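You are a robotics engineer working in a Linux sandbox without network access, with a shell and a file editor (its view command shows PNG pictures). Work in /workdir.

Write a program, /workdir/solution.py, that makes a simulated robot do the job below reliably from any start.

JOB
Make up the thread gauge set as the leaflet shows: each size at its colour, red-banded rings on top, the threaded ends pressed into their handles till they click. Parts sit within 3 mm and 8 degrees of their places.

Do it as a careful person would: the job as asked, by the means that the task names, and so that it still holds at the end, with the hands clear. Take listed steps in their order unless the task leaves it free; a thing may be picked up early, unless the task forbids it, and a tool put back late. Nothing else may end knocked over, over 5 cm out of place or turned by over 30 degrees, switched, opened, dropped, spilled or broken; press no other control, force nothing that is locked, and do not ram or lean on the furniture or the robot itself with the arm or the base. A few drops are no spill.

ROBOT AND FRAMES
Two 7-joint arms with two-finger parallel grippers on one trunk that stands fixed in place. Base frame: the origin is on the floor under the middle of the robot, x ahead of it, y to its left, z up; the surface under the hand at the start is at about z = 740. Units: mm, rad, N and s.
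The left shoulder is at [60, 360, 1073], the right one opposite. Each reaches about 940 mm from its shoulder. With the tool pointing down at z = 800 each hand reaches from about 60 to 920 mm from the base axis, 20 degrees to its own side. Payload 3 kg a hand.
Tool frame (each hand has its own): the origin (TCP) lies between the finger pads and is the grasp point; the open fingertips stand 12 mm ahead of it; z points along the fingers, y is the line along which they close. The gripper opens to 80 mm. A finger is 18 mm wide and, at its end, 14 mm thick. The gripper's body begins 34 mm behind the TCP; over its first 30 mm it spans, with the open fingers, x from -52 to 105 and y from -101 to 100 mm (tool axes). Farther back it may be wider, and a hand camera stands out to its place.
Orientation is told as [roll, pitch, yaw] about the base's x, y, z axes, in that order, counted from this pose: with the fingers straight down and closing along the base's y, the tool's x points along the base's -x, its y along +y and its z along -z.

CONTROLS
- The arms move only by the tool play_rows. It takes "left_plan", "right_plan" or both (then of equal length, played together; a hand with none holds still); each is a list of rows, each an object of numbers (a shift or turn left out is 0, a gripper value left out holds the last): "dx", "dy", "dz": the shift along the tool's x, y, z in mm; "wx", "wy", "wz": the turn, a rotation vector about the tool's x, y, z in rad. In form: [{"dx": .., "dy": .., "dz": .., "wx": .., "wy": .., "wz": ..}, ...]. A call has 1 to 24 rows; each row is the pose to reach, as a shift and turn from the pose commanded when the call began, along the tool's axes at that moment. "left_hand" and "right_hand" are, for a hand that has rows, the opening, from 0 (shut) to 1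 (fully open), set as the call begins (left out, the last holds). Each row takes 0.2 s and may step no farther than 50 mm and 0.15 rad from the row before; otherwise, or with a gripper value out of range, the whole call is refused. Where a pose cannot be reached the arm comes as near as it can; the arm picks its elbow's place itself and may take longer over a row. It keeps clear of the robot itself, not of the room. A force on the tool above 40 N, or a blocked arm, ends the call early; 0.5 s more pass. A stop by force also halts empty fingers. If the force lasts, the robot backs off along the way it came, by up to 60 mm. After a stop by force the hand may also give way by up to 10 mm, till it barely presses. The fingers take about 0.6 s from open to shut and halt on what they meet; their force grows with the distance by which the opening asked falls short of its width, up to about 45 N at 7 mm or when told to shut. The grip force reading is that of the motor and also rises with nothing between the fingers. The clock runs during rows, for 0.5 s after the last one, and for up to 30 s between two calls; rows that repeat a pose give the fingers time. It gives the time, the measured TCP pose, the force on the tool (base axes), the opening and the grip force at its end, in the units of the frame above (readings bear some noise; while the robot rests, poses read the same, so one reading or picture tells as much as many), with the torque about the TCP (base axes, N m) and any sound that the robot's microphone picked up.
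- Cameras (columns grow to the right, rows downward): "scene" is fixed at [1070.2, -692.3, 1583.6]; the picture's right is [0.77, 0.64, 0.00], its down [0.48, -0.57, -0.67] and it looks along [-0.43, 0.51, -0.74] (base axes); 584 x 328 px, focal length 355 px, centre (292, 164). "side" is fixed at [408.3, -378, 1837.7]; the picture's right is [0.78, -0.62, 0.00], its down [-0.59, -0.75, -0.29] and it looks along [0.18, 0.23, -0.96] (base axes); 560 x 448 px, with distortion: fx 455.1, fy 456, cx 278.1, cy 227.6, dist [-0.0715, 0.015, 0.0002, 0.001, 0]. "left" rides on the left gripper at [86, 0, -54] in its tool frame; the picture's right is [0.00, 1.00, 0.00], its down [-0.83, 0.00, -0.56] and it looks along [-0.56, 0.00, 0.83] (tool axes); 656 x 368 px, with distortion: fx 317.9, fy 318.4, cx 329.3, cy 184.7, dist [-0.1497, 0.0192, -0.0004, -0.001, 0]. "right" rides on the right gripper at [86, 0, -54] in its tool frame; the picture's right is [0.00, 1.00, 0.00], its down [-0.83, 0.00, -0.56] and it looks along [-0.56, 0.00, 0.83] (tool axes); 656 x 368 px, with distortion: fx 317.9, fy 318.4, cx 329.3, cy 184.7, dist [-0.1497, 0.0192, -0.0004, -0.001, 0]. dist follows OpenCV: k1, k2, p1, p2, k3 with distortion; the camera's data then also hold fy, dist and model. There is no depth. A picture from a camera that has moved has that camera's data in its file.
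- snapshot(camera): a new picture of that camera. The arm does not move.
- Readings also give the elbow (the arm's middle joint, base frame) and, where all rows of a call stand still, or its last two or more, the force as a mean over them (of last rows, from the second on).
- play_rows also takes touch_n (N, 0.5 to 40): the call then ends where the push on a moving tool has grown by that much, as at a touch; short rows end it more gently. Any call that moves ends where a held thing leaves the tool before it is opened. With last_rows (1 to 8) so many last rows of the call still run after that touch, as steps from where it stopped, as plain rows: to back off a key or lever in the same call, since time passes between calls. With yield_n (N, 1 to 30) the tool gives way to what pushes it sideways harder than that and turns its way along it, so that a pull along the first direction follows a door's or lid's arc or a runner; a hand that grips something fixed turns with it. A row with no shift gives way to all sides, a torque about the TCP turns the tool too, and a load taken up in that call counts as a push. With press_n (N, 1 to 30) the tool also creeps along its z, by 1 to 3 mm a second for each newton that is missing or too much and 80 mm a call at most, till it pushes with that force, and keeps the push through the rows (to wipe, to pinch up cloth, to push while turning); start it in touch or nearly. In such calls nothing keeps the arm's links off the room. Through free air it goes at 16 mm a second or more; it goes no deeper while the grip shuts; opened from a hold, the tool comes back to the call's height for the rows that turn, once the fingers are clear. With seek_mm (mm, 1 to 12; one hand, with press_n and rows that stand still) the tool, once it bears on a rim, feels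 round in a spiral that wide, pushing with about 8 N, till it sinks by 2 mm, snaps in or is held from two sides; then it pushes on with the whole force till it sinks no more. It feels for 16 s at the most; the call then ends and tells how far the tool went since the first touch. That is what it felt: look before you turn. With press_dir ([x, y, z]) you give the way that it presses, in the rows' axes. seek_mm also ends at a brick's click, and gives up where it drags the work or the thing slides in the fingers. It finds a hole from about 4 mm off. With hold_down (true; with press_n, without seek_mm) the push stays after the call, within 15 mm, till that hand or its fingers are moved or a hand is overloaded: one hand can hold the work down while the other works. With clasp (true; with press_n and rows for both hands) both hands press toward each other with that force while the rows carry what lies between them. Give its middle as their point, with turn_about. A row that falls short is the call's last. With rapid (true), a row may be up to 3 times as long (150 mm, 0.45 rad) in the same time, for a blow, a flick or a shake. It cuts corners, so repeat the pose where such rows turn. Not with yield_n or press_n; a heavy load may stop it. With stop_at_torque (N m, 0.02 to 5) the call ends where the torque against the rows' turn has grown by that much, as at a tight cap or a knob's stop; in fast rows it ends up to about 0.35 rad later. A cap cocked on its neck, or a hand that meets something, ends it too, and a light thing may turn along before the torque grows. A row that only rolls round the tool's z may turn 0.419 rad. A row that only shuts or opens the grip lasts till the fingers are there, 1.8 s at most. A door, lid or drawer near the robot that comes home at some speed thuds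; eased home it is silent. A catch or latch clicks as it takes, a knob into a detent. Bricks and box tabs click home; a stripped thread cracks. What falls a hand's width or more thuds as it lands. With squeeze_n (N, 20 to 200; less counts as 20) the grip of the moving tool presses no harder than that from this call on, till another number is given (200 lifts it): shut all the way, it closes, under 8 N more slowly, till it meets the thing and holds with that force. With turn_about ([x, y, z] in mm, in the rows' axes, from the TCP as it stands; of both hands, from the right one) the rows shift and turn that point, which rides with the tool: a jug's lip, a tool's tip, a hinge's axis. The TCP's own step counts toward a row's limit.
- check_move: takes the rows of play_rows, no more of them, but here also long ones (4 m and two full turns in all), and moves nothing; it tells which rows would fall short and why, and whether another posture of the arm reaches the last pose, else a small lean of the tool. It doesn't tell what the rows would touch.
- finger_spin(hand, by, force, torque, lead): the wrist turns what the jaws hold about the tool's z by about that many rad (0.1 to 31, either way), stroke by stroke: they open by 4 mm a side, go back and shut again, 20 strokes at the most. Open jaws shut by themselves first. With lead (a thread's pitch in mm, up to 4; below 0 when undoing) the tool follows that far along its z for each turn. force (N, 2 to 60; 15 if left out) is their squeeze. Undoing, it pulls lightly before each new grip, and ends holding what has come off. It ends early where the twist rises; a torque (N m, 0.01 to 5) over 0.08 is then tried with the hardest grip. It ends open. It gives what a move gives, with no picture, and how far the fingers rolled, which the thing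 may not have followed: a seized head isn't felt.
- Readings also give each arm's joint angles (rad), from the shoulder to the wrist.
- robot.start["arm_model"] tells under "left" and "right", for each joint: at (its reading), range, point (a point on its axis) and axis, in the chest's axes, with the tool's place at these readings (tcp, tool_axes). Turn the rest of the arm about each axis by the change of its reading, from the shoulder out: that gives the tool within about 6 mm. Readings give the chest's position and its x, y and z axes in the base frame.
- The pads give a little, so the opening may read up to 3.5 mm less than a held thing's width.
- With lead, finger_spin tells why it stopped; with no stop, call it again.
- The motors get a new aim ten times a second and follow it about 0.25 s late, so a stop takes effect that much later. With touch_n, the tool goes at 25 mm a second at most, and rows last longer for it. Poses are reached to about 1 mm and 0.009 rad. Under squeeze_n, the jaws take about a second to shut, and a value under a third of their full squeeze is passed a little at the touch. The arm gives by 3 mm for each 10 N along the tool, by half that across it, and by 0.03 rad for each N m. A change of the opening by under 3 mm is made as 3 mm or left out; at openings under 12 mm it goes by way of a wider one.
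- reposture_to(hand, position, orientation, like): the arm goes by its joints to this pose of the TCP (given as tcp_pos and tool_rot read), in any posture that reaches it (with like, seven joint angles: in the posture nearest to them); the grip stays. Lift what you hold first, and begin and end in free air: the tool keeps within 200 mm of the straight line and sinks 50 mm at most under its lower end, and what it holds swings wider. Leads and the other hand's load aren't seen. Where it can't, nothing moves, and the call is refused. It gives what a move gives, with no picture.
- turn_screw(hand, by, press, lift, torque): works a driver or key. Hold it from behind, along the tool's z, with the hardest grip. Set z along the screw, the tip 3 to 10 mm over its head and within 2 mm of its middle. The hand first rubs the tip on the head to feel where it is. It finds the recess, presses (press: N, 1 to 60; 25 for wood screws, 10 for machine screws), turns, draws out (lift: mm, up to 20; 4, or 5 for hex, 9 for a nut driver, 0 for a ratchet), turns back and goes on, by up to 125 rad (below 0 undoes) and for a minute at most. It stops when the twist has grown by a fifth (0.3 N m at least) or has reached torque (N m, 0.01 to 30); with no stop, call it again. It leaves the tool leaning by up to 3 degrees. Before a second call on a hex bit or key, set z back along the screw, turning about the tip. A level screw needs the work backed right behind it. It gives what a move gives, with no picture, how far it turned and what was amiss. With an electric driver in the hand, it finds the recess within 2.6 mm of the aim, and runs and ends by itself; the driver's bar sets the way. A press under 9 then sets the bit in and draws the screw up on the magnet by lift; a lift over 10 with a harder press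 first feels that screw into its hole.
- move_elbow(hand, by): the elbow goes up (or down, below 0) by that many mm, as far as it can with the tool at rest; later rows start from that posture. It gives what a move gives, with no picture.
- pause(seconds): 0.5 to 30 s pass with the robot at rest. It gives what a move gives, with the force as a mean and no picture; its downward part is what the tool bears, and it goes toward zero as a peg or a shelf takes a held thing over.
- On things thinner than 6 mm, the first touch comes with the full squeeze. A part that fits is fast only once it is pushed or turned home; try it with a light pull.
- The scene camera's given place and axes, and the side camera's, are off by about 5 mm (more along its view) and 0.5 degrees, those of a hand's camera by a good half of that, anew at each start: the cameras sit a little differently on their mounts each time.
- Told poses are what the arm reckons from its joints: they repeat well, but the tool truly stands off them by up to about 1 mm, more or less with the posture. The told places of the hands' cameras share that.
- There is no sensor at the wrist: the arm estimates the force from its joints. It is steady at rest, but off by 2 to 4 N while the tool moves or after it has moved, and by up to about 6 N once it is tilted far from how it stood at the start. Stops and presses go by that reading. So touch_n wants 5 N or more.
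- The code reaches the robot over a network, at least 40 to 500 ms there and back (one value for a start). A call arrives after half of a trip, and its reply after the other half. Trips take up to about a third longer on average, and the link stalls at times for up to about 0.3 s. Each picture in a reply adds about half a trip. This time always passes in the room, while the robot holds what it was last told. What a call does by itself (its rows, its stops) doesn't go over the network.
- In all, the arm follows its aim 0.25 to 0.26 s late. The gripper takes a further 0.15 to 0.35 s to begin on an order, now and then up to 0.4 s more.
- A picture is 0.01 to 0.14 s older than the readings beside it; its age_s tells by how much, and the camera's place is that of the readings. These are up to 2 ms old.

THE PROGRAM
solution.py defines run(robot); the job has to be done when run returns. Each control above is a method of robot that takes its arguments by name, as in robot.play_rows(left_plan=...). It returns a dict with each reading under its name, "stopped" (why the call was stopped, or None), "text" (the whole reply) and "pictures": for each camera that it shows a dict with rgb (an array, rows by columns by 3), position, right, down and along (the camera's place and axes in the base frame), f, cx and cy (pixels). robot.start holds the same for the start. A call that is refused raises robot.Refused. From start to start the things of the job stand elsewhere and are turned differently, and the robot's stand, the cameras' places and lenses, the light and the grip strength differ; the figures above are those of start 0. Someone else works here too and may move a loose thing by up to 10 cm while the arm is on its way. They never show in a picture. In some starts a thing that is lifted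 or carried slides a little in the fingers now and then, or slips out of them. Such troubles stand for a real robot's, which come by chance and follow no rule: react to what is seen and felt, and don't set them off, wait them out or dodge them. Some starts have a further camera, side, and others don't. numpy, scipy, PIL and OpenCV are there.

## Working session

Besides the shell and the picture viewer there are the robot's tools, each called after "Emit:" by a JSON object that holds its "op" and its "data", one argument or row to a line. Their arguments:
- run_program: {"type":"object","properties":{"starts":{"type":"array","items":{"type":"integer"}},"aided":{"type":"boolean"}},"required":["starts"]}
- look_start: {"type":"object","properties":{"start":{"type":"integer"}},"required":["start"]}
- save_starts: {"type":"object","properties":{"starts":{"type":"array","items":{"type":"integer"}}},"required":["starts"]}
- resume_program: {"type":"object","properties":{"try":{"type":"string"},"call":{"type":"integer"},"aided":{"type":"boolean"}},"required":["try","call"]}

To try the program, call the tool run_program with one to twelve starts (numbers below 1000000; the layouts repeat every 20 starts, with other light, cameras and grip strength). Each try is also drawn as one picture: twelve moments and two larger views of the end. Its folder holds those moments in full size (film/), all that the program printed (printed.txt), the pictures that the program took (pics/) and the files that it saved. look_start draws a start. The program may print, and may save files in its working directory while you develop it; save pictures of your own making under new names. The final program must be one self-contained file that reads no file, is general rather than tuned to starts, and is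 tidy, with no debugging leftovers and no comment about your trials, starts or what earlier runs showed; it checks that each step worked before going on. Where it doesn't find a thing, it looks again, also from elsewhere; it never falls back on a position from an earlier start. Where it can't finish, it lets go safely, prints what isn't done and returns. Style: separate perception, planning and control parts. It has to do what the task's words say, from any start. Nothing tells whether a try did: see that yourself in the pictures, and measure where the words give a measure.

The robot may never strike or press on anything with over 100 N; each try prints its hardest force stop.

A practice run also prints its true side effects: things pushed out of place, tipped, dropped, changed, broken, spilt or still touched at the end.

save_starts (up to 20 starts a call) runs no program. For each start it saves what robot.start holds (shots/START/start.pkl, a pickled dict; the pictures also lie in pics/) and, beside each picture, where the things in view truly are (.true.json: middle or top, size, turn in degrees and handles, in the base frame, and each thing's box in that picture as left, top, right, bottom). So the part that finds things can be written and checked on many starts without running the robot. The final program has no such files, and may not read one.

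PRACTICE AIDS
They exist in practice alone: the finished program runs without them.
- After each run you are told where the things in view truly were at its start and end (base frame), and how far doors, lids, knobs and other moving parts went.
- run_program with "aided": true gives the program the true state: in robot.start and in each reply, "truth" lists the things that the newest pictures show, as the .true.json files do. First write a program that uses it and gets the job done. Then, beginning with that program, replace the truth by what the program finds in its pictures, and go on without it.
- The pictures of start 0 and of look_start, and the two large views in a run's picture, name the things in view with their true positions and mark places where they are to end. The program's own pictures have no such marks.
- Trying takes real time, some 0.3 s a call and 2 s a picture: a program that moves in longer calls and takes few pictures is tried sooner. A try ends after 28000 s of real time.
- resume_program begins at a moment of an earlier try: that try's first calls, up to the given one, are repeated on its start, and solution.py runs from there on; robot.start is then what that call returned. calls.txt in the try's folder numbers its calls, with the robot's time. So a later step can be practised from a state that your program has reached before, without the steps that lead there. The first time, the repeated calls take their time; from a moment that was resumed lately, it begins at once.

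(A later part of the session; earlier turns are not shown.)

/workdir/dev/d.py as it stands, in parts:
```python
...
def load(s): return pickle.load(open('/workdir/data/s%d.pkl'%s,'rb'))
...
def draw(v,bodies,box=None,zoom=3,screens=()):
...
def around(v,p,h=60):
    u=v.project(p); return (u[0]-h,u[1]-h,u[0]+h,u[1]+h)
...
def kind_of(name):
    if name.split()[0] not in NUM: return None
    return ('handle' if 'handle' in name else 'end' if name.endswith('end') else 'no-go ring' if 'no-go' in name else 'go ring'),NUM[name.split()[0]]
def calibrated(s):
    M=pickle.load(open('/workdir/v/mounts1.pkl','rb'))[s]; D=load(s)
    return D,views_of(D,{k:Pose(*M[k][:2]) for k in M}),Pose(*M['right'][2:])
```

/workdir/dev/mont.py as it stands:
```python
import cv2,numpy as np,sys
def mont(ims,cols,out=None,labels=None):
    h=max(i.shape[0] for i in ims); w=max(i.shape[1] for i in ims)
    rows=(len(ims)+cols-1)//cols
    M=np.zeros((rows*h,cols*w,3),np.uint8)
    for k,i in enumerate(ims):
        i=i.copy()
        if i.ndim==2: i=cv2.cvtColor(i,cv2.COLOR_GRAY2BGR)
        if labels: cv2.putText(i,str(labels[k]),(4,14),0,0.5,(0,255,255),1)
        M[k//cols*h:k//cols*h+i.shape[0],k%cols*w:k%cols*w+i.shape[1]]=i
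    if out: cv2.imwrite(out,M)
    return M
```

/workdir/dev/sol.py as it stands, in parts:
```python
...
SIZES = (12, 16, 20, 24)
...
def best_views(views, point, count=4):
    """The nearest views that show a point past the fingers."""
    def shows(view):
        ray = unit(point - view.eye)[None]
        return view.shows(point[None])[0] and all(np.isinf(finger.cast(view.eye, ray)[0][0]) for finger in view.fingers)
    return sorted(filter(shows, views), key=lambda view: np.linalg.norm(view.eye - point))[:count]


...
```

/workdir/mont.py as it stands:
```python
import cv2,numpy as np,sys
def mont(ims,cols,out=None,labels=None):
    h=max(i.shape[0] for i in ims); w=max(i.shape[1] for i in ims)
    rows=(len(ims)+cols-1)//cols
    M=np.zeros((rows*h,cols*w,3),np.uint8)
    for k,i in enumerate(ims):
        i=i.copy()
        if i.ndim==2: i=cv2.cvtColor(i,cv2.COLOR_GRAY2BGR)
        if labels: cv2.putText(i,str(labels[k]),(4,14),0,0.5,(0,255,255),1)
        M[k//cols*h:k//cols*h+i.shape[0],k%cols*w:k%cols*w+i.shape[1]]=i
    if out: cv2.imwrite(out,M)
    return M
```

```bash
cd /workdir && cat src/19_colour.py src/20_view.py src/24_fit.py
```

```text
# ======================================================================================
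# Perception: colours
# ======================================================================================

# For each colour: its hue in degrees, how narrow it is, and the strengths at which it begins and is certain.
HUES = {YELLOW: (84, 2.5, 0.17, 0.36), GREEN: (168, 0.6, 0.05, 0.16), BLUE: (-113, 1.0, 0.17, 0.36),
        PURPLE: (-48, 1.0, 0.03, 0.12), RED: (35, 2.0, 0.10, 0.26), ORANGE: (56, 2.0, 0.55, 0.75)}


def tint(rgb, colour):
    """How much white-balanced pixels have of a colour: below 0 none of it, above 1 certainly that."""
    red, green, blue = np.moveaxis(np.log(rgb + np.float32(10)), -1, 0)
    if colour == DARK:
        return (np.log(100) - (red + green + blue) / 3) / 0.6
    a, b = 0.7071 * (red - green), 0.4082 * (red + green - 2 * blue)
    if colour in (STEEL, WHITE):
        return (0.17 - np.hypot(a, b)) / 0.11
    hue, narrow, begins, certain = HUES[colour]
    cos, sin = np.cos(np.radians(hue)), np.sin(np.radians(hue))
    return (a * cos + b * sin - narrow * np.abs(b * cos - a * sin) - begins) / (certain - begins)
# ======================================================================================
# Perception: pictures
# ======================================================================================

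class View:
    """A hand camera's picture, freed of distortion and of its colour cast."""

    SIZE = (820, 480)

    def __init__(self, picture, arm):
        self.arm, self.tool = arm, arm.pose
        frames = finger_frames(arm.pose, arm.gap)
        self.fingers = [Body(FINGER, pose) for pose in frames.values()]
        self.pads = [Body(pad_face(side), pose) for side, pose in frames.items()]
        left, _, right = np.linalg.svd(np.c_[picture["right"], picture["down"], picture["along"]])
        self.told = Pose(np.array(picture["position"], float), left @ right)
        self.focal, self.centre = picture["f"], np.array(self.SIZE) / 2
        lens = np.array([[picture["f"], 0, picture["cx"] - 0.5], [0, picture.get("fy", picture["f"]), picture["cy"] - 0.5], [0, 0, 1]])
        self.lens = np.array([[self.focal, 0, self.centre[0]], [0, self.focal, self.centre[1]], [0, 0, 1]])
        maps = cv2.initUndistortRectifyMap(lens, np.array(picture.get("dist", np.zeros(5)), float), None,
                                           self.lens, self.SIZE, cv2.CV_32FC1)
        self.rgb = cv2.remap(cv2.GaussianBlur(picture["rgb"], (0, 0), 0.6), *maps, cv2.INTER_CUBIC,
                             borderMode=cv2.BORDER_REPLICATE)
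        self.valid = cv2.remap(np.ones(picture["rgb"].shape[:2], np.uint8), *maps, cv2.INTER_NEAREST)
        self.valid = cv2.erode(self.valid, np.ones((7, 7)), borderValue=0)
        self.cached_layers = None
        self.place(arm.mount)

    def place(self, mount):
        self.camera = self.told * mount
        self.eye = self.camera.pos

    def project(self, points):
        seen = self.camera.local(points)
        return self.focal * seen[..., :2] / np.maximum(seen[..., 2:], 1.0) + self.centre

    def rays(self, pixels):
        pixels = np.asarray(pixels, float)
        flat = np.concatenate([(pixels - self.centre) / self.focal, np.ones_like(pixels[..., :1])], -1)
        return unit(flat @ self.camera.rot.T)

    def shows(self, points):
        x, y = np.clip(self.project(points), 0, np.array(self.SIZE) - 1).astype(int).T
        return self.valid[y, x].T > 0

    def colours(self, pixels):
        found = cv2.remap(self.rgb, pixels.astype(np.float32), None, cv2.INTER_LINEAR)
        return found * self.arm.balance

    def layers(self):
        """For each pixel its share in the parts' colours, and lastly whether it shows the room at all."""
        if self.cached_layers is None:
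            room = self.valid.copy()
            for finger in self.fingers:
                for piece in finger.pieces:
                    hull = cv2.convexHull(self.project(finger.pose.world(piece.vertices())).astype(np.int32))
                    cv2.fillConvexPoly(room, hull, 0)
            rgb = self.rgb * self.arm.balance
            shares = [np.clip(tint(rgb, colour), 0, 1) * room for colour in range(STEEL + 1)]
            self.cached_layers = (255 * np.dstack(shares + [room])).astype(np.uint8)
        return self.cached_layers

    def plan(self, image, origin, across, down, size):
        """One of the view's images as it falls on a plane, with a pixel for each step across and down."""
        warp = self.lens @ self.camera.rot.T @ np.c_[across, down, origin - self.eye]
        return cv2.warpPerspective(image, warp, size, flags=cv2.INTER_LINEAR | cv2.WARP_INVERSE_MAP)

    def finger_colour(self):
        """The colour of the fingers' grey stems, as the camera renders it."""
        spots = np.mgrid[4:14:1.0, -18:-13:1.0, 9:10].reshape(3, -1).T
        points = np.concatenate([pad.pose.world(spots * [1, 1, np.sign(pad.pieces[0].low)]) for pad in self.pads])
        return np.median(cv2.remap(self.rgb, self.project(points)[None].astype(np.float32), None, cv2.INTER_LINEAR)[0], 0)
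# ======================================================================================
# Perception: fitting a body's edges to pictures
# ======================================================================================

class Outline:
    """The edges of a body that a view shows past some screens, and where the picture has them."""

    def __init__(self, body, view, screens, reach):
        self.view = view
        self.trace(body, screens)
        if len(self.points):
            self.search(reach)

    def trace(self, body, screens):
        view = self.view
        eye = body.pose.local(view.eye)
        pixel = np.linalg.norm(eye) / view.focal
        spacing = max(2.0, 3.5 * pixel)
        points, tangents = map(np.concatenate, zip(*(p.edges(eye, spacing) for p in body.pieces if p.colour != DULL)))
        points, tangents = body.pose.world(points), tangents @ body.pose.rot.T
        inside = view.shows(points)
        points, tangents = points[inside], tangents[inside]
        far = np.linalg.norm(points - view.eye, axis=1)
        aside = np.cross(tangents, unit(points - view.eye))
        keep = np.linalg.norm(aside, axis=1) > 0.3
        aside = unit(aside)
        (depth_a, a), (depth_b, b) = (body.cast(view.eye, unit(points + s * aside - view.eye)) for s in (-0.2, 0.2))
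        keep &= (a != b) & (np.minimum(a, b) < DULL) & (np.minimum(depth_a, depth_b) > far - 2)
        for screen in screens:
            for s in (-2 * pixel, 2 * pixel):
                keep[keep] = screen.cast(view.eye, unit((points + s * aside - view.eye)[keep]))[0] > far[keep] - 1
        self.points, tangents, outward = points[keep], tangents[keep], (aside * np.sign(b - a)[:, None])[keep]
        self.inner, self.outer = np.minimum(a, b)[keep], np.maximum(a, b)[keep]
        self.pixels = view.project(self.points)
        normals = unit((view.project(self.points + 0.1 * tangents) - self.pixels)[:, ::-1] * [1, -1])
        self.normals = normals * np.sign(((view.project(self.points + 0.1 * outward) - self.pixels) * normals).sum(1))[:, None]

    def search(self, reach):
        """Looks along each normal for the sharpest step from the inner colour to the outer one."""
        steps = np.arange(-reach - 2, reach + 2.01, 0.5)
        rgb = self.view.colours(self.pixels[:, None] + steps[None, :, None] * self.normals[:, None])
        self.shades = np.zeros((2, *rgb.shape[:2]))
        for shade, colours in zip(self.shades, (self.inner, self.outer)):
            for colour in set(colours[colours < DULL]):
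                shade[colours == colour] = tint(rgb[colours == colour], colour)
        inner, outer = np.clip(self.shades, -0.7, 3)
        before, after = slice(None, -8), slice(8, None)
        change = (inner[:, before] - inner[:, after]) + (outer[:, after] - outer[:, before])
        gate = np.clip(change / 0.6, 0, 1) * np.clip(inner[:, before] + 0.6, 0, 1)
        slope = np.linalg.norm(rgb[:, 5:-3] - rgb[:, 3:-5], axis=2)
        steps = steps[4:-4]
        merit = np.sqrt(slope) * (gate + 0.03) / (1 + (steps / (1.5 * reach)) ** 2)
        best, row = np.clip(merit.argmax(1), 1, len(steps) - 2), np.arange(len(rgb))
        a, b, c = merit[row, best - 1], merit[row, best], merit[row, best + 1]
        self.misses = steps[best] + 0.25 * np.clip((a - c) / np.minimum(a - 2 * b + c, -1e-6), -2, 2)
        self.trust = gate[row, best] * np.clip(slope[row, best] / 12, 0, 1) * (b >= a) * (b >= c)

    def rates(self):
        """How far each edge point moves along its normal for each mm that it is shifted."""
        seen = self.view.camera.local(self.points)
        rates = np.c_[self.normals, -(self.normals * seen[:, :2]).sum(1) / seen[:, 2]]
        return (rates * self.view.focal / seen[:, 2:]) @ self.view.camera.rot.T

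    def weights(self, reach):
        return self.trust / (1 + (self.misses / (0.3 * reach)) ** 2)


def outlines(body, views, screens, reach):
    found = (Outline(body, view, [*view.fingers, *screens], reach) for view in views)
    return [outline for outline in found if len(outline.points)]


def twist_rates(rates, levers):
    return np.c_[rates, np.cross(levers, rates)]


def offset(pose, guess):
    """The shift and turn from guess to pose, in base axes."""
    return np.r_[pose.pos - guess.pos, rotvec_of(pose.rot @ guess.rot.T)]


def stiffness(shifts, turns, axes=np.eye(3)):
    """How firmly a guess holds, from how far it may be off along and about these axes."""
    scaled = np.kron(np.eye(2), axes) / np.r_[shifts, turns]
    return scaled @ scaled.T


def align(body, views, held, reaches=(6, 4, 2.5, 1.5, 1.5), screens=()):
    """The pose, near the body's own, at which its edges fit the views best."""
    pose = body.pose
    for reach in reaches:
        normal, right = held.copy(), -held @ offset(pose, body.pose)
        for outline in outlines(Body(body.pieces, pose), views, screens, reach):
            rates = twist_rates(outline.rates(), outline.points - pose.pos)
            weighted = rates.T * outline.weights(reach) / (0.7 * reach) ** 2
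            normal, right = normal + weighted @ rates, right + weighted @ outline.misses
        step = np.linalg.solve(normal, right)
        pose = Pose(pose.pos + step[:3], turn(step[3:]) @ pose.rot)
    return pose


def agreement(body, views, screens=()):
    """From 0 to 1, how well the views bear out the body's edges, colour by colour."""
    found = outlines(body, views, screens, 2.0)
    if not found:
        return 0.0
    colours = np.concatenate([outline.inner for outline in found])
    met = np.concatenate([outline.trust / (1 + (outline.misses / 1.3) ** 4) for outline in found])
    groups = [met[colours == colour] for colour in set(colours)]
    return np.average([group.mean() for group in groups], weights=[len(group) ** 0.5 for group in groups])


def calibrate(fixture, views):
    """Finds how the views' camera sits on its hand, from the fingers and a level fixture, and the fixture's pose."""
    pose, mount = fixture.pose, views[0].arm.mount
    held = 1 / np.array([50, 50, 1.0, 0.1, 2.5, 2.5, 2.5, 0.004, 0.004, 0.004]) ** 2
    for reach in (14, 9, 7, 5, 3, 2, 2):
        normal, right = np.diag(held), -held * np.r_[0, 0, pose.pos[2], 0, mount.pos, rotvec_of(mount.rot)]
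        for view in views:
            view.place(mount)
        pads = [Outline(pad, view, (), reach) for view in views for pad in view.pads]
        for outline in pads + outlines(Body(fixture.pieces, pose), views, (), min(reach, 9)):
            rates, camera = outline.rates(), outline.view.camera
            rates = np.c_[twist_rates(rates, outline.points - pose.pos)[:, [0, 1, 2, 5]] * (outline not in pads),
                          -twist_rates(rates @ camera.rot, camera.local(outline.points))]
            weighted = rates.T * outline.weights(reach) / 2.0 ** 2
            normal, right = normal + weighted @ rates, right + weighted @ outline.misses
        step = np.linalg.solve(normal, right)
        pose, mount = Pose(pose.pos + step[:3], turn_z(step[3]) @ pose.rot), mount * Pose(step[4:7], turn(step[7:]))
    for view in views:
        view.place(mount)
    return pose, mount
```

```bash
cd /workdir && cat src/26_search.py src/40_chain.py src/60_arm.py; cat build.sh
```

```text
# ======================================================================================
# Perception: searching for the parts
# ======================================================================================

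class Overhead:
    """The colours that some views show on level planes within a window."""

    CELL = 2.0

    def __init__(self, views, centre, half):
        self.views = views
        self.corner = np.asarray(centre, float)[:2] - half
        self.shape = tuple((2 * np.asarray(half) / self.CELL).astype(int))
        self.cells = np.moveaxis(np.indices(self.shape), 0, -1) * self.CELL + self.corner
        self.levels = {}

    def at(self, z):
        """One map for each colour, on the plane at about this height."""
        z = 4 * round(z / 4)
        if z not in self.levels:
            total = np.zeros((*self.shape, STEEL + 2), np.float32)
            for view in self.views:
                layers = view.plan(view.layers(), np.r_[self.corner, z], [0, self.CELL, 0], [self.CELL, 0, 0], self.shape[::-1])
                away = np.dstack([self.cells - view.eye[:2], np.full(self.shape, z - view.eye[2])]).astype(np.float32)
                ahead = away @ view.camera.rot[:, 2] > 0
                total += layers * (ahead * (4e4 / (away ** 2).sum(2)) ** 2)[..., None]
            self.levels[z] = cv2.split(total[..., :-1] / (total[..., -1:] + 1e-3))
        return self.levels[z]

    def stencils(self, pieces, rot):
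        """For each colour of a body seen from above: a kernel that weighs it against its surroundings."""
        radius = int(max(np.linalg.norm(piece.vertices() @ rot[:2].T, axis=1).max() for piece in pieces) / self.CELL) + 4
        spots = np.mgrid[-radius - 0.25:radius + 0.5:0.5, -radius - 0.25:radius + 0.5:0.5, 0:1].reshape(3, -1).T * self.CELL
        eye = 1e5 * UP
        colours = Body(pieces, Pose(np.zeros(3), rot)).cast(eye, unit(spots - eye))[1].reshape(4 * radius + 2, -1)
        kernels = {}
        for colour in set(colours[colours <= STEEL]):
            inside = (colours == colour).astype(np.float32)
            around = cv2.dilate(inside, cv2.getStructuringElement(cv2.MORPH_ELLIPSE, (11, 11))) - inside
            kernel = (inside / inside.sum() - around / around.sum()) * inside.sum() ** 0.3
            kernels[colour] = cv2.resize(kernel, None, fx=0.5, fy=0.5, interpolation=cv2.INTER_AREA)
        full = sum(np.maximum(kernel, 0).sum() for kernel in kernels.values())
        return {colour: kernel / full for colour, kernel in kernels.items()}

    def matches(self, pieces, rots, heights, rise, count):
        """The likeliest poses of a body at these turns and heights; what shows of it is higher by rise."""
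        best, which = np.full(self.shape, -1, np.float32), np.zeros(self.shape, int)
        options = []
        for rot in rots:
            kernels = self.stencils(pieces, rot)
            for height in heights:
                maps = self.at(height + rise)
                score = sum(cv2.filter2D(maps[colour], -1, kernel) for colour, kernel in kernels.items())
                which[score > best] = len(options)
                best = np.maximum(best, score)
                options.append((height, rot))
        peaks = np.argwhere((best == ndimage.maximum_filter(best, 9)) & (best > 0.12))
        peaks = sorted(map(tuple, peaks), key=lambda peak: -best[peak])[:count]
        return [(best[peak], Pose(np.r_[self.cells[peak], options[which[peak]][0]], options[which[peak]][1])) for peak in peaks]


def find_stand(views):
    """The stand's pose, as told by its colour patches, or None."""
    pieces = [piece for piece in stand_pieces() if piece.colour <= PURPLE]
    found = Overhead(views, (560, 0), np.array([400, 500])).matches(pieces, turn_z(np.radians(np.arange(-48, 49, 3))), [0], STAND_Z, 1)
    if not found or found[0][0] < 0.4:
        return None
    body = Body(stand_pieces(), found[0][1])
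    return align(body, views, stiffness((20, 20, 1), (1e-3, 1e-3, 0.1)), (8, 6, 4, 3))


def lying_rot(azimuth, slope=0.0):
    """A part with its top toward this azimuth, raised by slope, and a handle's flat turned down."""
    azimuth, slope = np.asarray(azimuth, float), np.asarray(slope, float)
    return frame(heading(azimuth) * np.cos(slope)[..., None] + np.sin(slope)[..., None] * UP, UP)


def is_upright(pose):
    return pose.rot[2, 2] > 0.7


def mat_edge(stand, point):
    """How far a point lies beyond the mat's nearest edge, and the way out over that edge."""
    local = stand.local(point)[:2]
    beyond = np.abs(local) - MAT_HALF
    axis = beyond.argmax()
    return beyond[axis], stand.rot[:, axis] * np.sign(local[axis])


def support_height(stand, point):
    if np.all(np.abs(stand.local(point)[:2]) < STAND_HALF):
        return STAND_Z
    return MAT_Z if mat_edge(stand, point)[0] < 0 else TABLE_Z


def resting_guesses(part, stand, pose):
    """The ways in which a part seen at about this pose may rest there, each with how firmly it holds."""
    def at(height, rot):
        return Pose(np.r_[pose.pos[:2], height], rot)

    beyond, outward = mat_edge(stand, pose.pos)
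    floors = {support_height(stand, pose.pos)} | ({MAT_Z, TABLE_Z} if abs(beyond) < 6 else set())
    radius, half, step = part.width / 2, part.length / 2, MAT_Z - TABLE_Z
    if not is_upright(pose):
        azimuth = np.arctan2(pose.rot[1, 2], pose.rot[0, 2])
        guesses = [(at(floor + radius, pose.rot), stiffness((1.0, 5, 5), (0.3, 0.04, 0.1), pose.rot)) for floor in floors]
        if -6 < beyond < half + 10:
            guesses += [(at(MAT_Z + radius - 4, lying_rot(azimuth, slope)), stiffness((5, 5, 5), (0.3, 0.3, 0.3)))
                        for slope in (-0.3, 0.3)]
        return guesses
    lean = 0.02 if part.is_ring else 0.05
    guesses = [(at(floor + half, pose.rot), stiffness((5, 5, 1.2), (lean, lean, 0.3))) for floor in floors]
    if part.is_ring and -5 < beyond < radius + 3:
        tilt = 0.3
        for _ in range(5):
            tilt = np.arctan2(step, max(beyond - 2 * half * np.sin(tilt) + radius * np.cos(tilt), step))
        middle = at(TABLE_Z + radius * np.sin(tilt) + half * np.cos(tilt), turn(tilt * np.cross(UP, outward)))
        guesses.append((middle.shifted(-half * np.sin(tilt) * outward), stiffness((5, 5, 1.5), (0.06, 0.06, 0.3))))
    return guesses


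@dataclass
class Sighting:
    part: Part
    pose: Pose
    held: np.ndarray
    score: float


def best_views(views, point, count=4):
    """The nearest views that show a point past the fingers."""
    def shows(view):
        ray = unit(point - view.eye)[None]
        return view.shows(point[None])[0] and all(np.isinf(finger.cast(view.eye, ray)[0][0]) for finger in view.fingers)
    return sorted(filter(shows, views), key=lambda view: np.linalg.norm(view.eye - point))[:count]


def sight(part, guess, held, views, screens, reaches=(6, 4, 2.5, 1.5)):
    """Fits a part to the views, beginning at a guess, and rates the fit."""
    views = best_views(views, guess.pos)
    pose = align(part.body(guess), views, held, reaches, screens)
    strain = offset(pose, guess) @ held @ offset(pose, guess)
    return Sighting(part, pose, held, agreement(part.body(pose), views, screens) - 0.01 * max(strain - 6, 0))


def sightings(part, overhead, stand, screens):
    """Where in the overhead's window a part may be."""
    floors = np.array([TABLE_Z, MAT_Z, STAND_Z])
    spins = np.radians([0, 15, 30, 45] if part.kind == "handle" else [0])
    found = overhead.matches(part.pieces, turn_z(spins), floors + part.length / 2, part.length / 2, 2)
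    if not part.is_ring:
        azimuths = np.radians(np.arange(0, 360, 15))
        found += overhead.matches(part.pieces, lying_rot(azimuths), floors[:2] + part.width / 2, 0, 5 if part.kind == "end" else 2)
    return [sight(part, guess, held, overhead.views, screens)
            for _, pose in found for guess, held in resting_guesses(part, stand, pose)]
# ======================================================================================
# Planning: reach
# ======================================================================================

class Chain:
    """One arm's kinematics, for judging many tool poses at once."""

    REST = np.array([0.0, 0.1, 0.0, 2.1, 0.0, 0.95, 0.0])
    MARGIN = np.array([0.15, 0.15, 0.15, 0.1, 0.2, 0.15, 0.15])
    LEAST_BEND = 0.62

    def __init__(self, start, side):
        model = start["arm_model"][side]
        chest = Pose(np.array(start["chest position"]), np.array(start["chest axes"]).T)
        self.sign = 1.0 if side == "left" else -1.0
        self.at = np.array(model["at"])
        self.points = chest.world(model["point"])
        self.axes = unit(np.array(model["axis"]) @ chest.rot.T)
        self.tcp = chest.world(model["tcp"])
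        self.tool = chest.rot @ np.array(model["tool_axes"]).T
        self.shoulder = self.points[0]
        limits = np.array(model["range"])
        self.low, self.high = limits[:, 0] + self.MARGIN, limits[:, 1] - self.MARGIN
        self.low[3] = self.LEAST_BEND

    def forward(self, joints):
        """Tool positions and orientations, and each joint's point and axis."""
        rot = np.broadcast_to(np.eye(3), (len(joints), 3, 3))
        shift = np.zeros((len(joints), 3))
        points, axes = [], []
        for j, (point, axis) in enumerate(zip(self.points, self.axes)):
            points.append(rot @ point + shift)
            axes.append(rot @ axis)
            rot = rot @ turn((joints[:, j] - self.at[j])[:, None] * axis)
            shift = points[-1] - rot @ point
        return rot @ self.tcp + shift, rot @ self.tool, np.stack(points, 1), np.stack(axes, 1)

    def bearing(self, pos):
        away = pos - self.shoulder
        return np.arctan2(away[..., 1], away[..., 0])

    def unwound(self, pos, yaw):
        """The yaw, plus or minus whole turns, that lies within the last joint's range."""
        middle = self.bearing(pos) + self.sign * (self.low[6] + self.high[6]) / 2
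        return middle + wrap(yaw - middle)

    def solve(self, pos, rot):
        """Elbow-up postures for tool poses, and the strain of each (inf if out of reach)."""
        lean, yaw = lean_and_yaw(rot)
        yaw = self.unwound(pos, yaw)
        joints = np.tile(self.REST, (len(pos), 1))
        joints[:, 0] = -self.sign * self.bearing(pos)
        joints[:, 6] = self.sign * (yaw - self.bearing(pos))
        for share in np.minimum(np.arange(1, 19) / 7, 1):
            here, there, points, axes = self.forward(joints)
            miss = np.c_[(pos - here) / 300, rotvec_of(oriented(lean * share, yaw) @ there.transpose(0, 2, 1))]
            jacobian = np.concatenate([np.cross(axes, here[:, None] - points) / 300, axes], 2)
            inverse = jacobian @ np.linalg.inv(jacobian.transpose(0, 2, 1) @ jacobian + 5e-4 * np.eye(6))
            comfort = np.clip(joints, self.low + 0.2, self.high - 0.2) - joints
            comfort[:, 2] -= 0.1 * joints[:, 2]
            step = comfort + apply(inverse, miss - np.einsum("nj,nji->ni", comfort, jacobian))
            step /= np.maximum(np.abs(step).max(1, keepdims=True) / 0.4, 1)
            joints = np.clip(joints + step, self.low, self.high)
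        reached = np.linalg.norm(miss, axis=1) < 0.004
        room = np.minimum(joints - self.low, self.high - joints)
        strain = 4 * (np.maximum(0.35 - room, 0) ** 2).sum(1) + 0.3 * joints[:, 2] ** 2 + 0.08 * joints[:, 4] ** 2
        return joints, np.where(reached, strain, np.inf)
# ======================================================================================
# Control: the arms
# ======================================================================================

class Arm:
    """One arm's readings, and the pose that it was last told to take."""

    def __init__(self, start, side):
        self.side = side
        self.chain = Chain(start, side)
        self.mount = Pose(np.zeros(3), np.eye(3))
        self.balance = np.ones(3, np.float32)
        self.read(start)
        self.aim = self.pose

    def read(self, reply):
        rot = Rotation.from_euler("xyz", reply[self.side + "_tool_rot"]).as_matrix() @ TOOL_DOWN
        self.pose = Pose(np.array(reply[self.side + "_tcp_pos"], float), rot)
        self.joints = np.array(reply[self.side + "_joint angles"], float)
        self.force = np.array(reply[self.side + "_force"], float)
        self.gap = reply[self.side + "_finger_gap"]
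        self.squeeze = reply[self.side + "_grip_force"]

    def settle(self, aim):
        """Takes over the pose aimed at, or the measured one if the tool is elsewhere."""
        off = aim.inverse() * self.pose
        near = np.linalg.norm(off.pos) < 1.5 and np.linalg.norm(rotvec_of(off.rot)) < 0.012
        self.aim = aim if near else self.pose
        return np.linalg.norm(off.pos) < 5 and np.linalg.norm(rotvec_of(off.rot)) < 0.04

    def route(self, goals, step=45.0):
        """Poses, one to a row, through the goals; the wrist turns the way its last joint allows."""
        poses, last = [], self.aim
        lean, yaw = lean_and_yaw(last.rot)
        now = self.chain.bearing(last.pos) + self.chain.sign * self.joints[6]
        yaw = now + wrap(yaw - now)
        for goal in goals:
            to_lean, to_yaw = lean_and_yaw(goal.rot)
            near = yaw + wrap(to_yaw - yaw)
            to_yaw = near if abs(near - yaw) < 0.25 else self.chain.unwound(goal.pos, to_yaw)
            angle = np.hypot(np.linalg.norm(to_lean - lean), to_yaw - yaw)
            count = int(max(np.ceil(np.linalg.norm(goal.pos - last.pos) / step), np.ceil(angle / 0.135), 1))
            for t in np.arange(1, count + 1) / count:
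                poses.append(Pose(last.pos + t * (goal.pos - last.pos),
                                  oriented(lean + t * (to_lean - lean), yaw + t * (to_yaw - yaw))))
            last, lean, yaw = goal, to_lean, to_yaw
        return poses

    def rows(self, poses):
        back = self.aim.inverse()
        steps = [np.r_[step.pos, rotvec_of(step.rot)] for step in (back * pose for pose in poses)]
        return [dict(zip(("dx", "dy", "dz", "wx", "wy", "wz"), map(float, step))) for step in steps]


class Rig:
    """Plays routes on the robot and takes its pictures."""

    ROWS_PER_CALL = 21

    def __init__(self, robot):
        self.robot = robot
        self.arms = {side: Arm(robot.start, side) for side in ("left", "right")}
        self.heard = ""
        self.stopped = None

    def other(self, arm):
        return self.arms["right" if arm.side == "left" else "left"]

    def note(self, reply):
        for arm in self.arms.values():
            arm.read(reply)
        self.heard += " " + str(reply.get("heard", ""))
        self.stopped = reply["stopped"]

    def play(self, routes, gaps=None, **options):
        """Plays one route for each arm in routes. True if they all arrived, with no stop."""
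        count = max(map(len, routes.values()))
        routes = {arm: poses + poses[-1:] * (count - len(poses)) for arm, poses in routes.items()}
        options.update({arm.side + "_hand": float(np.clip(gap / 80, 0, 1)) for arm, gap in (gaps or {}).items()})
        for first in range(0, count, self.ROWS_PER_CALL):
            pieces = {arm: poses[first:first + self.ROWS_PER_CALL] for arm, poses in routes.items()}
            plans = {arm.side + "_plan": arm.rows(poses) for arm, poses in pieces.items()}
            self.note(self.robot.play_rows(**plans, **options))
            arrived = [arm.settle(poses[-1]) for arm, poses in pieces.items()]
            if self.stopped or not all(arrived):
                return False
        return True

    def move(self, arm, *goals, gap=None, step=45.0, **options):
        return self.play({arm: arm.route(goals, step)}, None if gap is None else {arm: gap}, **options)

    def reaches(self, arm, goals):
        """Whether the robot itself expects to get through these goals."""
        poses = arm.route(goals, step=1e3)
        picks = np.unique(np.linspace(0, len(poses) - 1, 24).round().astype(int))
        reply = self.robot.check_move(**{arm.side + "_plan": arm.rows([poses[i] for i in picks])})
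        return "fall short" not in reply["text"]

    def look(self, arm):
        return View(self.robot.snapshot(camera=arm.side)["pictures"][arm.side], arm)
#!/bin/bash
cd /workdir; python3 - "$@" <<'P'
import glob,sys
s='\n\n'.join(open(f).read().strip('\n')+'\n' for f in sorted(glob.glob('src/*.py')))
open('dev/sol.py','w').write(s)
if len(sys.argv)>1:
    extra='' if sys.argv[1]=='final' else '\n\n'+open(sys.argv[1]).read()
    open('solution.py','w').write(s+extra)
P
```

```bash
cd /workdir && cat dev/d.py dev/e9.py dev/t_survey.py dev/t_end2.py
```

```text
import sys,pickle; sys.path.insert(0,'/workdir/dev')
import numpy as np, cv2
from mont import mont
def load(s): return pickle.load(open('/workdir/data/s%d.pkl'%s,'rb'))
import types
exec(open('/workdir/dev/sol.py').read())
np.set_printoptions(precision=2,suppress=True,linewidth=200)
def views_of(D,mounts=None):
    arms={s:types.SimpleNamespace(side=s,mount=mounts[s] if mounts else Pose(np.zeros(3),np.eye(3)),balance=np.ones(3,np.float32)) for s in('left','right')}
    for s,a in arms.items():
        c=np.median([np.median(np.r_[l['pic']['rgb'][335:355,95:125].reshape(-1,3),l['pic']['rgb'][335:355,535:565].reshape(-1,3)],0)/np.median(np.r_[l['pic']['rgb'][335:355,95:125].reshape(-1,3),l['pic']['rgb'][335:355,535:565].reshape(-1,3)],0)[1] for l in D['log'] if l['side']==s],0)
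        a.balance=(1/c).astype(np.float32)
    V=[]
    for l in D['log']:
        a=arms[l['side']]; a.pose=Pose(l['pos'],l['rot']); a.gap=l['gap']; v=View(l['pic'],a); v.tag=l['tag']; v.side=l['side']; V.append(v)
    return V
def draw(v,bodies,box=None,zoom=3,screens=()):
    im=np.clip(v.rgb*v.arm.balance,0,255).astype(np.uint8)[...,::-1]
    if box is None: box=(0,0,*v.SIZE)
    x0,y0,x1,y1=[int(b) for b in box]
    M=np.array([[zoom,0,-x0*zoom],[0,zoom,-y0*zoom]],float)
    im=cv2.warpAffine(im,M,(int((x1-x0)*zoom),int((y1-y0)*zoom)),flags=cv2.INTER_CUBIC)
    for b in bodies:
        o=Outline(b,v,[*v.fingers,*screens],2.0)
        if not len(o.points): continue
        for u,t in zip((o.pixels-[x0,y0])*zoom,o.trust/(1+(o.misses/1.3)**4)): cv2.circle(im,tuple((u*8).round().astype(int)),8,(0,255*t,255*(1-t)),-1,cv2.LINE_AA,3)
    return im
def around(v,p,h=60):
    u=v.project(p); return (u[0]-h,u[1]-h,u[0]+h,u[1]+h)
def grid(im,xs,ys,step=10):
    from cam import grid as g
    return g(np.clip(im,0,255).astype(np.uint8),xs,ys,step)
NUM={'twelve':0,'sixteen':1,'twenty':2,'twenty-four':3,'yellow':0,'green':1,'blue':2,'purple':3}
def kind_of(name):
    if name.split()[0] not in NUM: return None
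    return ('handle' if 'handle' in name else 'end' if name.endswith('end') else 'no-go ring' if 'no-go' in name else 'go ring'),NUM[name.split()[0]]
def calibrated(s):
    M=pickle.load(open('/workdir/v/mounts1.pkl','rb'))[s]; D=load(s)
    return D,views_of(D,{k:Pose(*M[k][:2]) for k in M}),Pose(*M['right'][2:])
import sys,time; sys.path.insert(0,'dev')
from d import *
cv2.setNumThreads(1)
for s in map(int,sys.argv[1:]):
    D,V,stand=calibrated(s); t=time.time()
    p=find_stand([v for v in views_of(D) if v.tag=='over']); t1=time.time()-t
    print('==',s,p.pos-stand.pos,round(t1,1))
    W=[v for v in V if v.tag in('survey','over')]; O=Overhead(W,stand.pos,np.array([260,600])); scr=[Body([q for q in stand_pieces()[:1]+mat_pieces() if q.colour==DULL][:10],stand)]
    for n,tr in D['truth'].items():
        k=kind_of(n)
        if k is None: continue
        pt=Part(*k); S=sorted(sightings(pt,O,stand,scr),key=lambda x:-x.score); c=np.array(tr['centre'])
        good=[x for x in S if np.linalg.norm(x.pose.pos-c)<6]; bad=[x for x in S if np.linalg.norm(x.pose.pos-c)>=6]
        g=good[0] if good else None; b=bad[0] if bad else None
        if g is None or g.score<.55 or (b and b.score>g.score-.15) or np.linalg.norm(g.pose.pos-c)>2.5 or abs(np.degrees(np.arccos(g.pose.rot[2,2]))-tr['tilt'])>4:
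            print(pt.name,tr['tilt'],'| good',g and (round(g.score,2),g.pose.pos-c,round(np.degrees(np.arccos(g.pose.rot[2,2])))),'| bad',b and (round(b.score,2),(b.pose.pos-c).round(),round(np.degrees(np.arccos(b.pose.rot[2,2])))))
    print('time',round(time.time()-t,1))
import pickle,time
LOG=[]
CAM=Pose(np.array([86.,0,-54]),np.c_[[0,1,0],[-0.8268,0,-0.5624],[-0.5624,0,0.8268]])
def run(robot):
    rig=Rig(robot); L,R=rig.arms['left'],rig.arms['right']
    def snap(arm,tag):
        o=robot.snapshot(camera=arm.side)
        LOG.append(dict(tag=tag,side=arm.side,pic=o['pictures'][arm.side],truth=o.get('truth'),pos=arm.pose.pos,rot=arm.pose.rot,gap=arm.gap,joints=arm.joints))
        return o
    T={t['name']:t for t in robot.start['truth']}
    def both(a,b,tag):
        ok=rig.play({L:L.route([a]),R:R.route([b])})
        if not ok: print('FAIL',tag,rig.stopped)
        for arm in (L,R):
            for t in snap(arm,tag)['truth']: T[t['name']]=t
    both(Pose(np.array([420,200,1150.]),oriented([0,0.25,0],0)),Pose(np.array([420,-200,1150.]),oriented([0,0.25,0],0)),'over')
    o=np.array(T['yellow plug gauge handle']['centre'])-[95,275,0]; o[2]=740
    def aim(arm,target,dist,pitches,yaws):
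        "first reachable pose that has target on the optical axis"
        rots=np.array([turn_z(y*arm.chain.sign)@oriented([0,p,0],0) for p in pitches for y in yaws])
        pos=target-dist*apply(rots,CAM.rot[:,2])-apply(rots,CAM.pos)
        q,s=arm.chain.solve(pos,rots)
        s=s+np.arange(len(s))*0.1+1e3*(pos[:,2]<848)+1e3*(pos[:,0]>o[0]+135)
        k=s.argmin()
        if s[k]>100: print('no view',target); return None
        return Pose(pos[k],rots[k])
    P=[0.3,0.15,0,-0.15,-0.3]
    for x,y in [(-110,230),(-110,410),(90,410),(90,230)]:
        both(aim(L,o+[x,y,0],270,P,[0]),aim(R,o+[x,-y,0],270,P,[0]),'survey')
    for arm in (L,R):
        oth=rig.other(arm); s=arm.chain.sign
        park=Pose(np.array([420,-s*430,1050.]),TOOL_DOWN)
        first=True
        for tgt,dist,pit,yaws in [([0,20*s,38],230,P,[0]),([0,20*s,38],220,[-0.35],[0]),([-20,20*s,38],240,[0.2,0,-0.2],[-1.4]),([-20,20*s,38],230,[0.6,0.45],[1.4,1.2,1.0,-2.8])]:
            g=aim(arm,o+tgt,dist,pit,yaws)
            if g is None: continue
            if first: rig.move(oth,park); first=False
            ok=rig.move(arm,g); snap(arm,'calib')

        names=[n for n in T if ('end' in n or 'handle' in n or T[n]['tilt']>3) and (T[n]['centre'][1]-o[1])*s>0]
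        names.sort(key=lambda n:np.arctan2(T[n]['centre'][0]-o[0]+300,abs(T[n]['centre'][1]-o[1])-200),reverse=True)
        for n in names:
            g=aim(arm,np.array(T[n]['centre']),188,[0.3,0.15,0,-0.15],[0,-0.6,0.6])
            if g is None: continue
            ok=rig.move(arm,g); snap(arm,n)
            if not ok: print('FAIL',n,rig.stopped)
        rig.move(arm,arm.aim.shifted([-50,0,80]))
    pickle.dump(dict(log=LOG,truth=T,origin=o,start=robot.start),open('log.pkl','wb'))
import pickle,time
np.set_printoptions(precision=1,suppress=True,linewidth=200)
LOG=[]
def run(robot):
    S=dict(pickle.load(open('/workdir/shots/11/start.pkl','rb')))
    S.update(robot.play_rows(left_plan=[{}])); robot.start=S
    rig=Rig(robot); L,R=rig.arms['left'],rig.arms['right']; T={}
    note=rig.note
    def n2(r): note(r); rig.text=r['text']; rig.keys=list(r)
    rig.note=n2
    def snap(tag,*names):
        o=robot.snapshot(camera='left')
        for t in o['truth']: T[t['name']]=t
        LOG.append(dict(tag=tag,side='left',pic=o['pictures']['left'],truth=o['truth'],pos=L.pose.pos,rot=L.pose.rot,gap=L.gap))
        print(tag,L.pose.pos,L.force,L.gap,(rig.stopped or '')[:60],rig.heard.strip(),[(T[n]['centre'],T[n]['tilt']) for n in names if n in T],round(time.time()-t0)); rig.heard=''
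        pickle.dump(LOG,open('log.pkl','wb'))
    t0=time.time(); H='green plug gauge handle'; E='sixteen millimetre go end'
    g=Pose(np.array([502,65,869+12.]),TOOL_DOWN)
    rig.move(L,g.shifted([0,0,40]),gap=0); snap('hover',E,H)
    rig.move(L,g.shifted([0,0,-6]),touch_n=6); snap('touch',E,H)
    for n in (15,22,30):
        rig.move(L,*[L.aim]*8,press_n=n); snap('press%d'%n,E,H)
    print(rig.text)
    rig.move(L,L.aim.shifted([0,0,-9]),step=1); print(rig.text); snap('push',E,H)
    rig.move(L,g.shifted([0,0,30]),gap=60); snap('free',E,H)
```

View /workdir/start0/pics/000_scene.png

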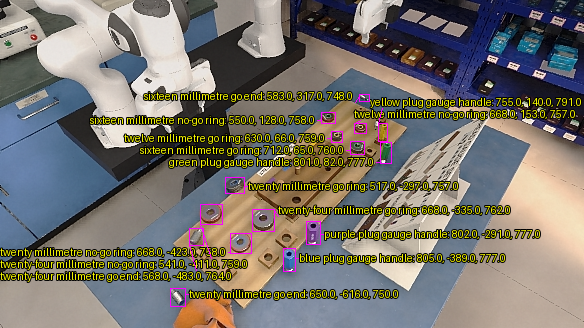

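View /workdir/start0/pics/000_side.png

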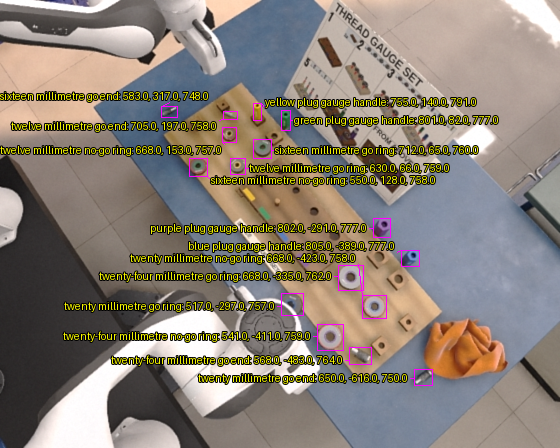

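```bash
cd /workdir && cat dev/mont.py dev/e10.py; python3 - <<'E'
import sys; sys.path.insert(0,'dev')
from d import *
for s in range(20):
    D=load(s); o=D['origin']
    out=[]
    for n,t in D['truth'].items():
        k=kind_of(n)
        if k and k[0] in('end',):
            c=np.array(t['centre'])-[o[0],o[1],0]
            out.append('E%d(%d,%d,%d)t%d'%(SIZES[k[1]],*c,t['tilt']))
    for n,t in D['truth'].items():
        k=kind_of(n)
        if k and k[0] in('handle',):
            c=np.array(t['centre'])-[o[0],o[1],0]
            out.append('H%d(%d,%d,%d)t%d'%(SIZES[k[1]],*c,t['tilt']))
    print(s,o[:2].astype(int),' '.join(sorted(out)))
print([ (n,t) for n,t in D['truth'].items() if not kind_of(n)])
E
```

```text
import cv2,numpy as np,sys
def mont(ims,cols,out=None,labels=None):
    h=max(i.shape[0] for i in ims); w=max(i.shape[1] for i in ims)
    rows=(len(ims)+cols-1)//cols
    M=np.zeros((rows*h,cols*w,3),np.uint8)
    for k,i in enumerate(ims):
        i=i.copy()
        if i.ndim==2: i=cv2.cvtColor(i,cv2.COLOR_GRAY2BGR)
        if labels: cv2.putText(i,str(labels[k]),(4,14),0,0.5,(0,255,255),1)
        M[k//cols*h:k//cols*h+i.shape[0],k%cols*w:k%cols*w+i.shape[1]]=i
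    if out: cv2.imwrite(out,M)
    return M
import sys,time; sys.path.insert(0,'dev')
from d import *
ims=[];crops=[]
for s in (2,4,5):
    D,V,stand=calibrated(s)
    W=[v for v in V if v.tag in('survey','over')]; O=Overhead(W,stand.pos,np.array([260,600]))
    ims.append(cv2.resize((O.at(760)[STEEL]*255).astype(np.uint8),None,fx=1.4,fy=1.4))
    for n,tr in D['truth'].items():
        k=kind_of(n)
        if k is None or k[0]!='end': continue
        pt=Part(*k); c=np.array(tr['centre']); U=best_views([v for v in V if v.tag!='calib'],c,4)
        S=[sight(pt,Pose(c,lying_rot(np.radians(tr['yaw']+a))),stiffness((2,2,.5),(.1,.1,.1)),U,(),(3,2,1.5)) for a in(0,90,180,270)]
        g=max(S,key=lambda x:x.score)
        for v in U[:3]:
            h=34*318/np.linalg.norm(v.eye-c); crops.append(draw(v,[pt.body(g.pose)],around(v,c,h),140/h))
cv2.imwrite('v/a.png',mont(crops,6)); mont(ims,2,'v/b.png')
0 [ 660 -135] E12(45,332,758)t90 E16(-77,452,748)t90 E20(-10,-481,750)t90 E24(-92,-348,764)t90 H12(95,275,791)t0 H16(141,217,777)t0 H20(145,-254,777)t0 H24(142,-156,777)t0
1 [510  15] E12(60,303,758)t90 E16(-143,349,748)t90 E20(52,-399,762)t89 E24(-218,-366,752)t90 H12(95,275,791)t0 H16(94,115,789)t0 H20(103,-316,789)t0 H24(175,-222,754)t90
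2 [610 -85] E12(60,320,758)t90 E16(-95,363,760)t90 E20(14,-379,762)t90 E24(-14,-387,764)t90 H12(95,275,791)t0 H16(123,176,789)t0 H20(144,-306,777)t0 H24(97,-146,789)t0
3 [560  15] E12(-13,338,758)t90 E16(-33,428,748)t90 E20(13,-375,762)t90 E24(-40,-365,776)t0 H12(95,275,791)t0 H16(154,142,750)t90 H20(86,-332,789)t0 H24(123,-171,789)t0
4 [510 -85] E12(51,399,758)t90 E16(-122,311,760)t90 E20(72,-324,762)t90 E24(-82,-388,764)t91 H12(95,275,791)t0 H16(125,215,789)t0 H20(183,-211,752)t90 H24(185,-174,754)t90
5 [510  15] E12(13,376,758)t90 E16(-77,327,760)t90 E20(80,-375,762)t90 E24(-87,-370,764)t90 H12(95,275,791)t0 H16(118,116,789)t0 H20(122,-332,789)t0 H24(97,-122,766)t90
6 [ 510 -135] E12(21,340,758)t90 E16(-20,388,760)t90 E20(1,-377,762)t90 E24(-40,-365,776)t0 H12(95,275,791)t0 H16(143,215,777)t0 H20(156,-270,777)t0 H24(95,-205,791)t0
7 [460 -35] E12(5,358,758)t90 E16(-55,338,760)t90 E20(16,-380,762)t90 E24(-88,-389,764)t91 H12(95,275,791)t0 H16(101,145,789)t0 H20(75,-319,789)t0 H24(74,-240,790)t5
8 [ 560 -135] E12(23,366,758)t90 E16(-68,371,760)t90 E20(2,-349,762)t90 E24(-82,-367,764)t90 H12(95,275,791)t0 H16(65,207,789)t0 H20(95,-275,791)t0 H24(95,-205,791)t0
9 [460 -85] E12(0,342,758)t90 E16(-115,381,760)t90 E20(2,-370,762)t90 E24(-93,-378,764)t90 H12(95,275,791)t0 H16(139,179,777)t0 H20(169,-282,777)t0 H24(142,-225,777)t0
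10 [510  15] E12(61,398,758)t90 E16(-14,394,760)t90 E20(45,-365,775)t0 E24(-40,-365,776)t0 H12(95,275,791)t0 H16(121,154,789)t0 H20(110,-321,789)t0 H24(95,-205,791)t0
11 [460  15] E12(12,386,758)t90 E16(-85,349,760)t90 E20(45,-365,775)t0 E24(-12,-395,764)t91 H12(95,275,791)t0 H16(102,117,789)t0 H20(95,-355,764)t90 H24(95,-205,791)t0
12 [510  65] E12(7,357,758)t90 E16(-28,329,760)t90 E20(45,-365,775)t0 E24(-78,-398,764)t89 H12(95,275,791)t0 H16(103,162,789)t0 H20(176,-347,752)t90 H24(168,-157,754)t90
13 [610 -85] E12(65,396,758)t90 E16(-75,368,760)t90 E20(15,-371,762)t90 E24(-39,-337,764)t90 H12(95,275,791)t0 H16(95,205,791)t0 H20(95,-275,791)t0 H24(115,-158,789)t0
14 [510 -85] E12(83,369,758)t90 E16(-30,308,760)t90 E20(10,-365,762)t90 E24(-40,-365,776)t0 H12(95,275,791)t0 H16(125,150,789)t0 H20(144,-252,777)t0 H24(95,-205,791)t0
15 [560 -35] E12(-5,394,758)t90 E16(-88,376,760)t90 E20(5,-384,762)t90 E24(-40,-365,776)t0 H12(95,275,791)t0 H16(64,214,789)t0 H20(74,-314,789)t0 H24(95,-205,791)t0
16 [ 610 -135] E12(64,389,758)t90 E16(-64,357,760)t90 E20(-1,-354,762)t90 E24(-83,-507,752)t90 H12(95,275,791)t0 H16(167,129,760)t69 H20(86,-319,789)t0 H24(95,-205,791)t0
17 [ 510 -135] E12(-11,393,758)t90 E16(-118,370,760)t90 E20(-43,-472,750)t90 E24(-107,-400,764)t89 H12(95,275,791)t0 H16(125,208,789)t0 H20(60,-309,789)t0 H24(95,-205,791)t0
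18 [ 560 -135] E12(3,374,758)t90 E16(-76,377,760)t90 E20(8,-391,762)t90 E24(-40,-365,776)t0 H12(95,275,791)t0 H16(60,201,789)t0 H20(197,-285,752)t90 H24(169,-195,754)t90
19 [560 -35] E12(45,365,773)t0 E16(-23,416,748)t90 E20(45,-365,775)t0 E24(-109,-308,764)t90 H12(95,275,791)t0 H16(168,134,750)t90 H20(95,-275,791)t0 H24(95,-205,791)t0
[]
```

```bash
cd /workdir && cat > dev/e11.py <<'E'
import sys,time; sys.path.insert(0,'dev')
from d import *
crops=[];lab=[]
for s in map(int,sys.argv[1:]):
    D,V,stand=calibrated(s)
    for n,tr in D['truth'].items():
        k=kind_of(n)
        if k is None or k[0]!='end': continue
        c=np.array(tr['centre']); U=best_views([v for v in V if v.tag in('survey',n)],c,3)
        for v in U[:2]:
            h=40*318/np.linalg.norm(v.eye-c); crops.append(draw(v,[],around(v,c,h),100/h)); lab.append('%d M%d %s d%d'%(s,SIZES[k[1]],v.tag[:3],np.linalg.norm(v.eye-c)))
mont(crops,8,'v/a.png',lab)
E
python3 dev/e11.py 0 1 2 7 9 13
```

```text
(no output)
```

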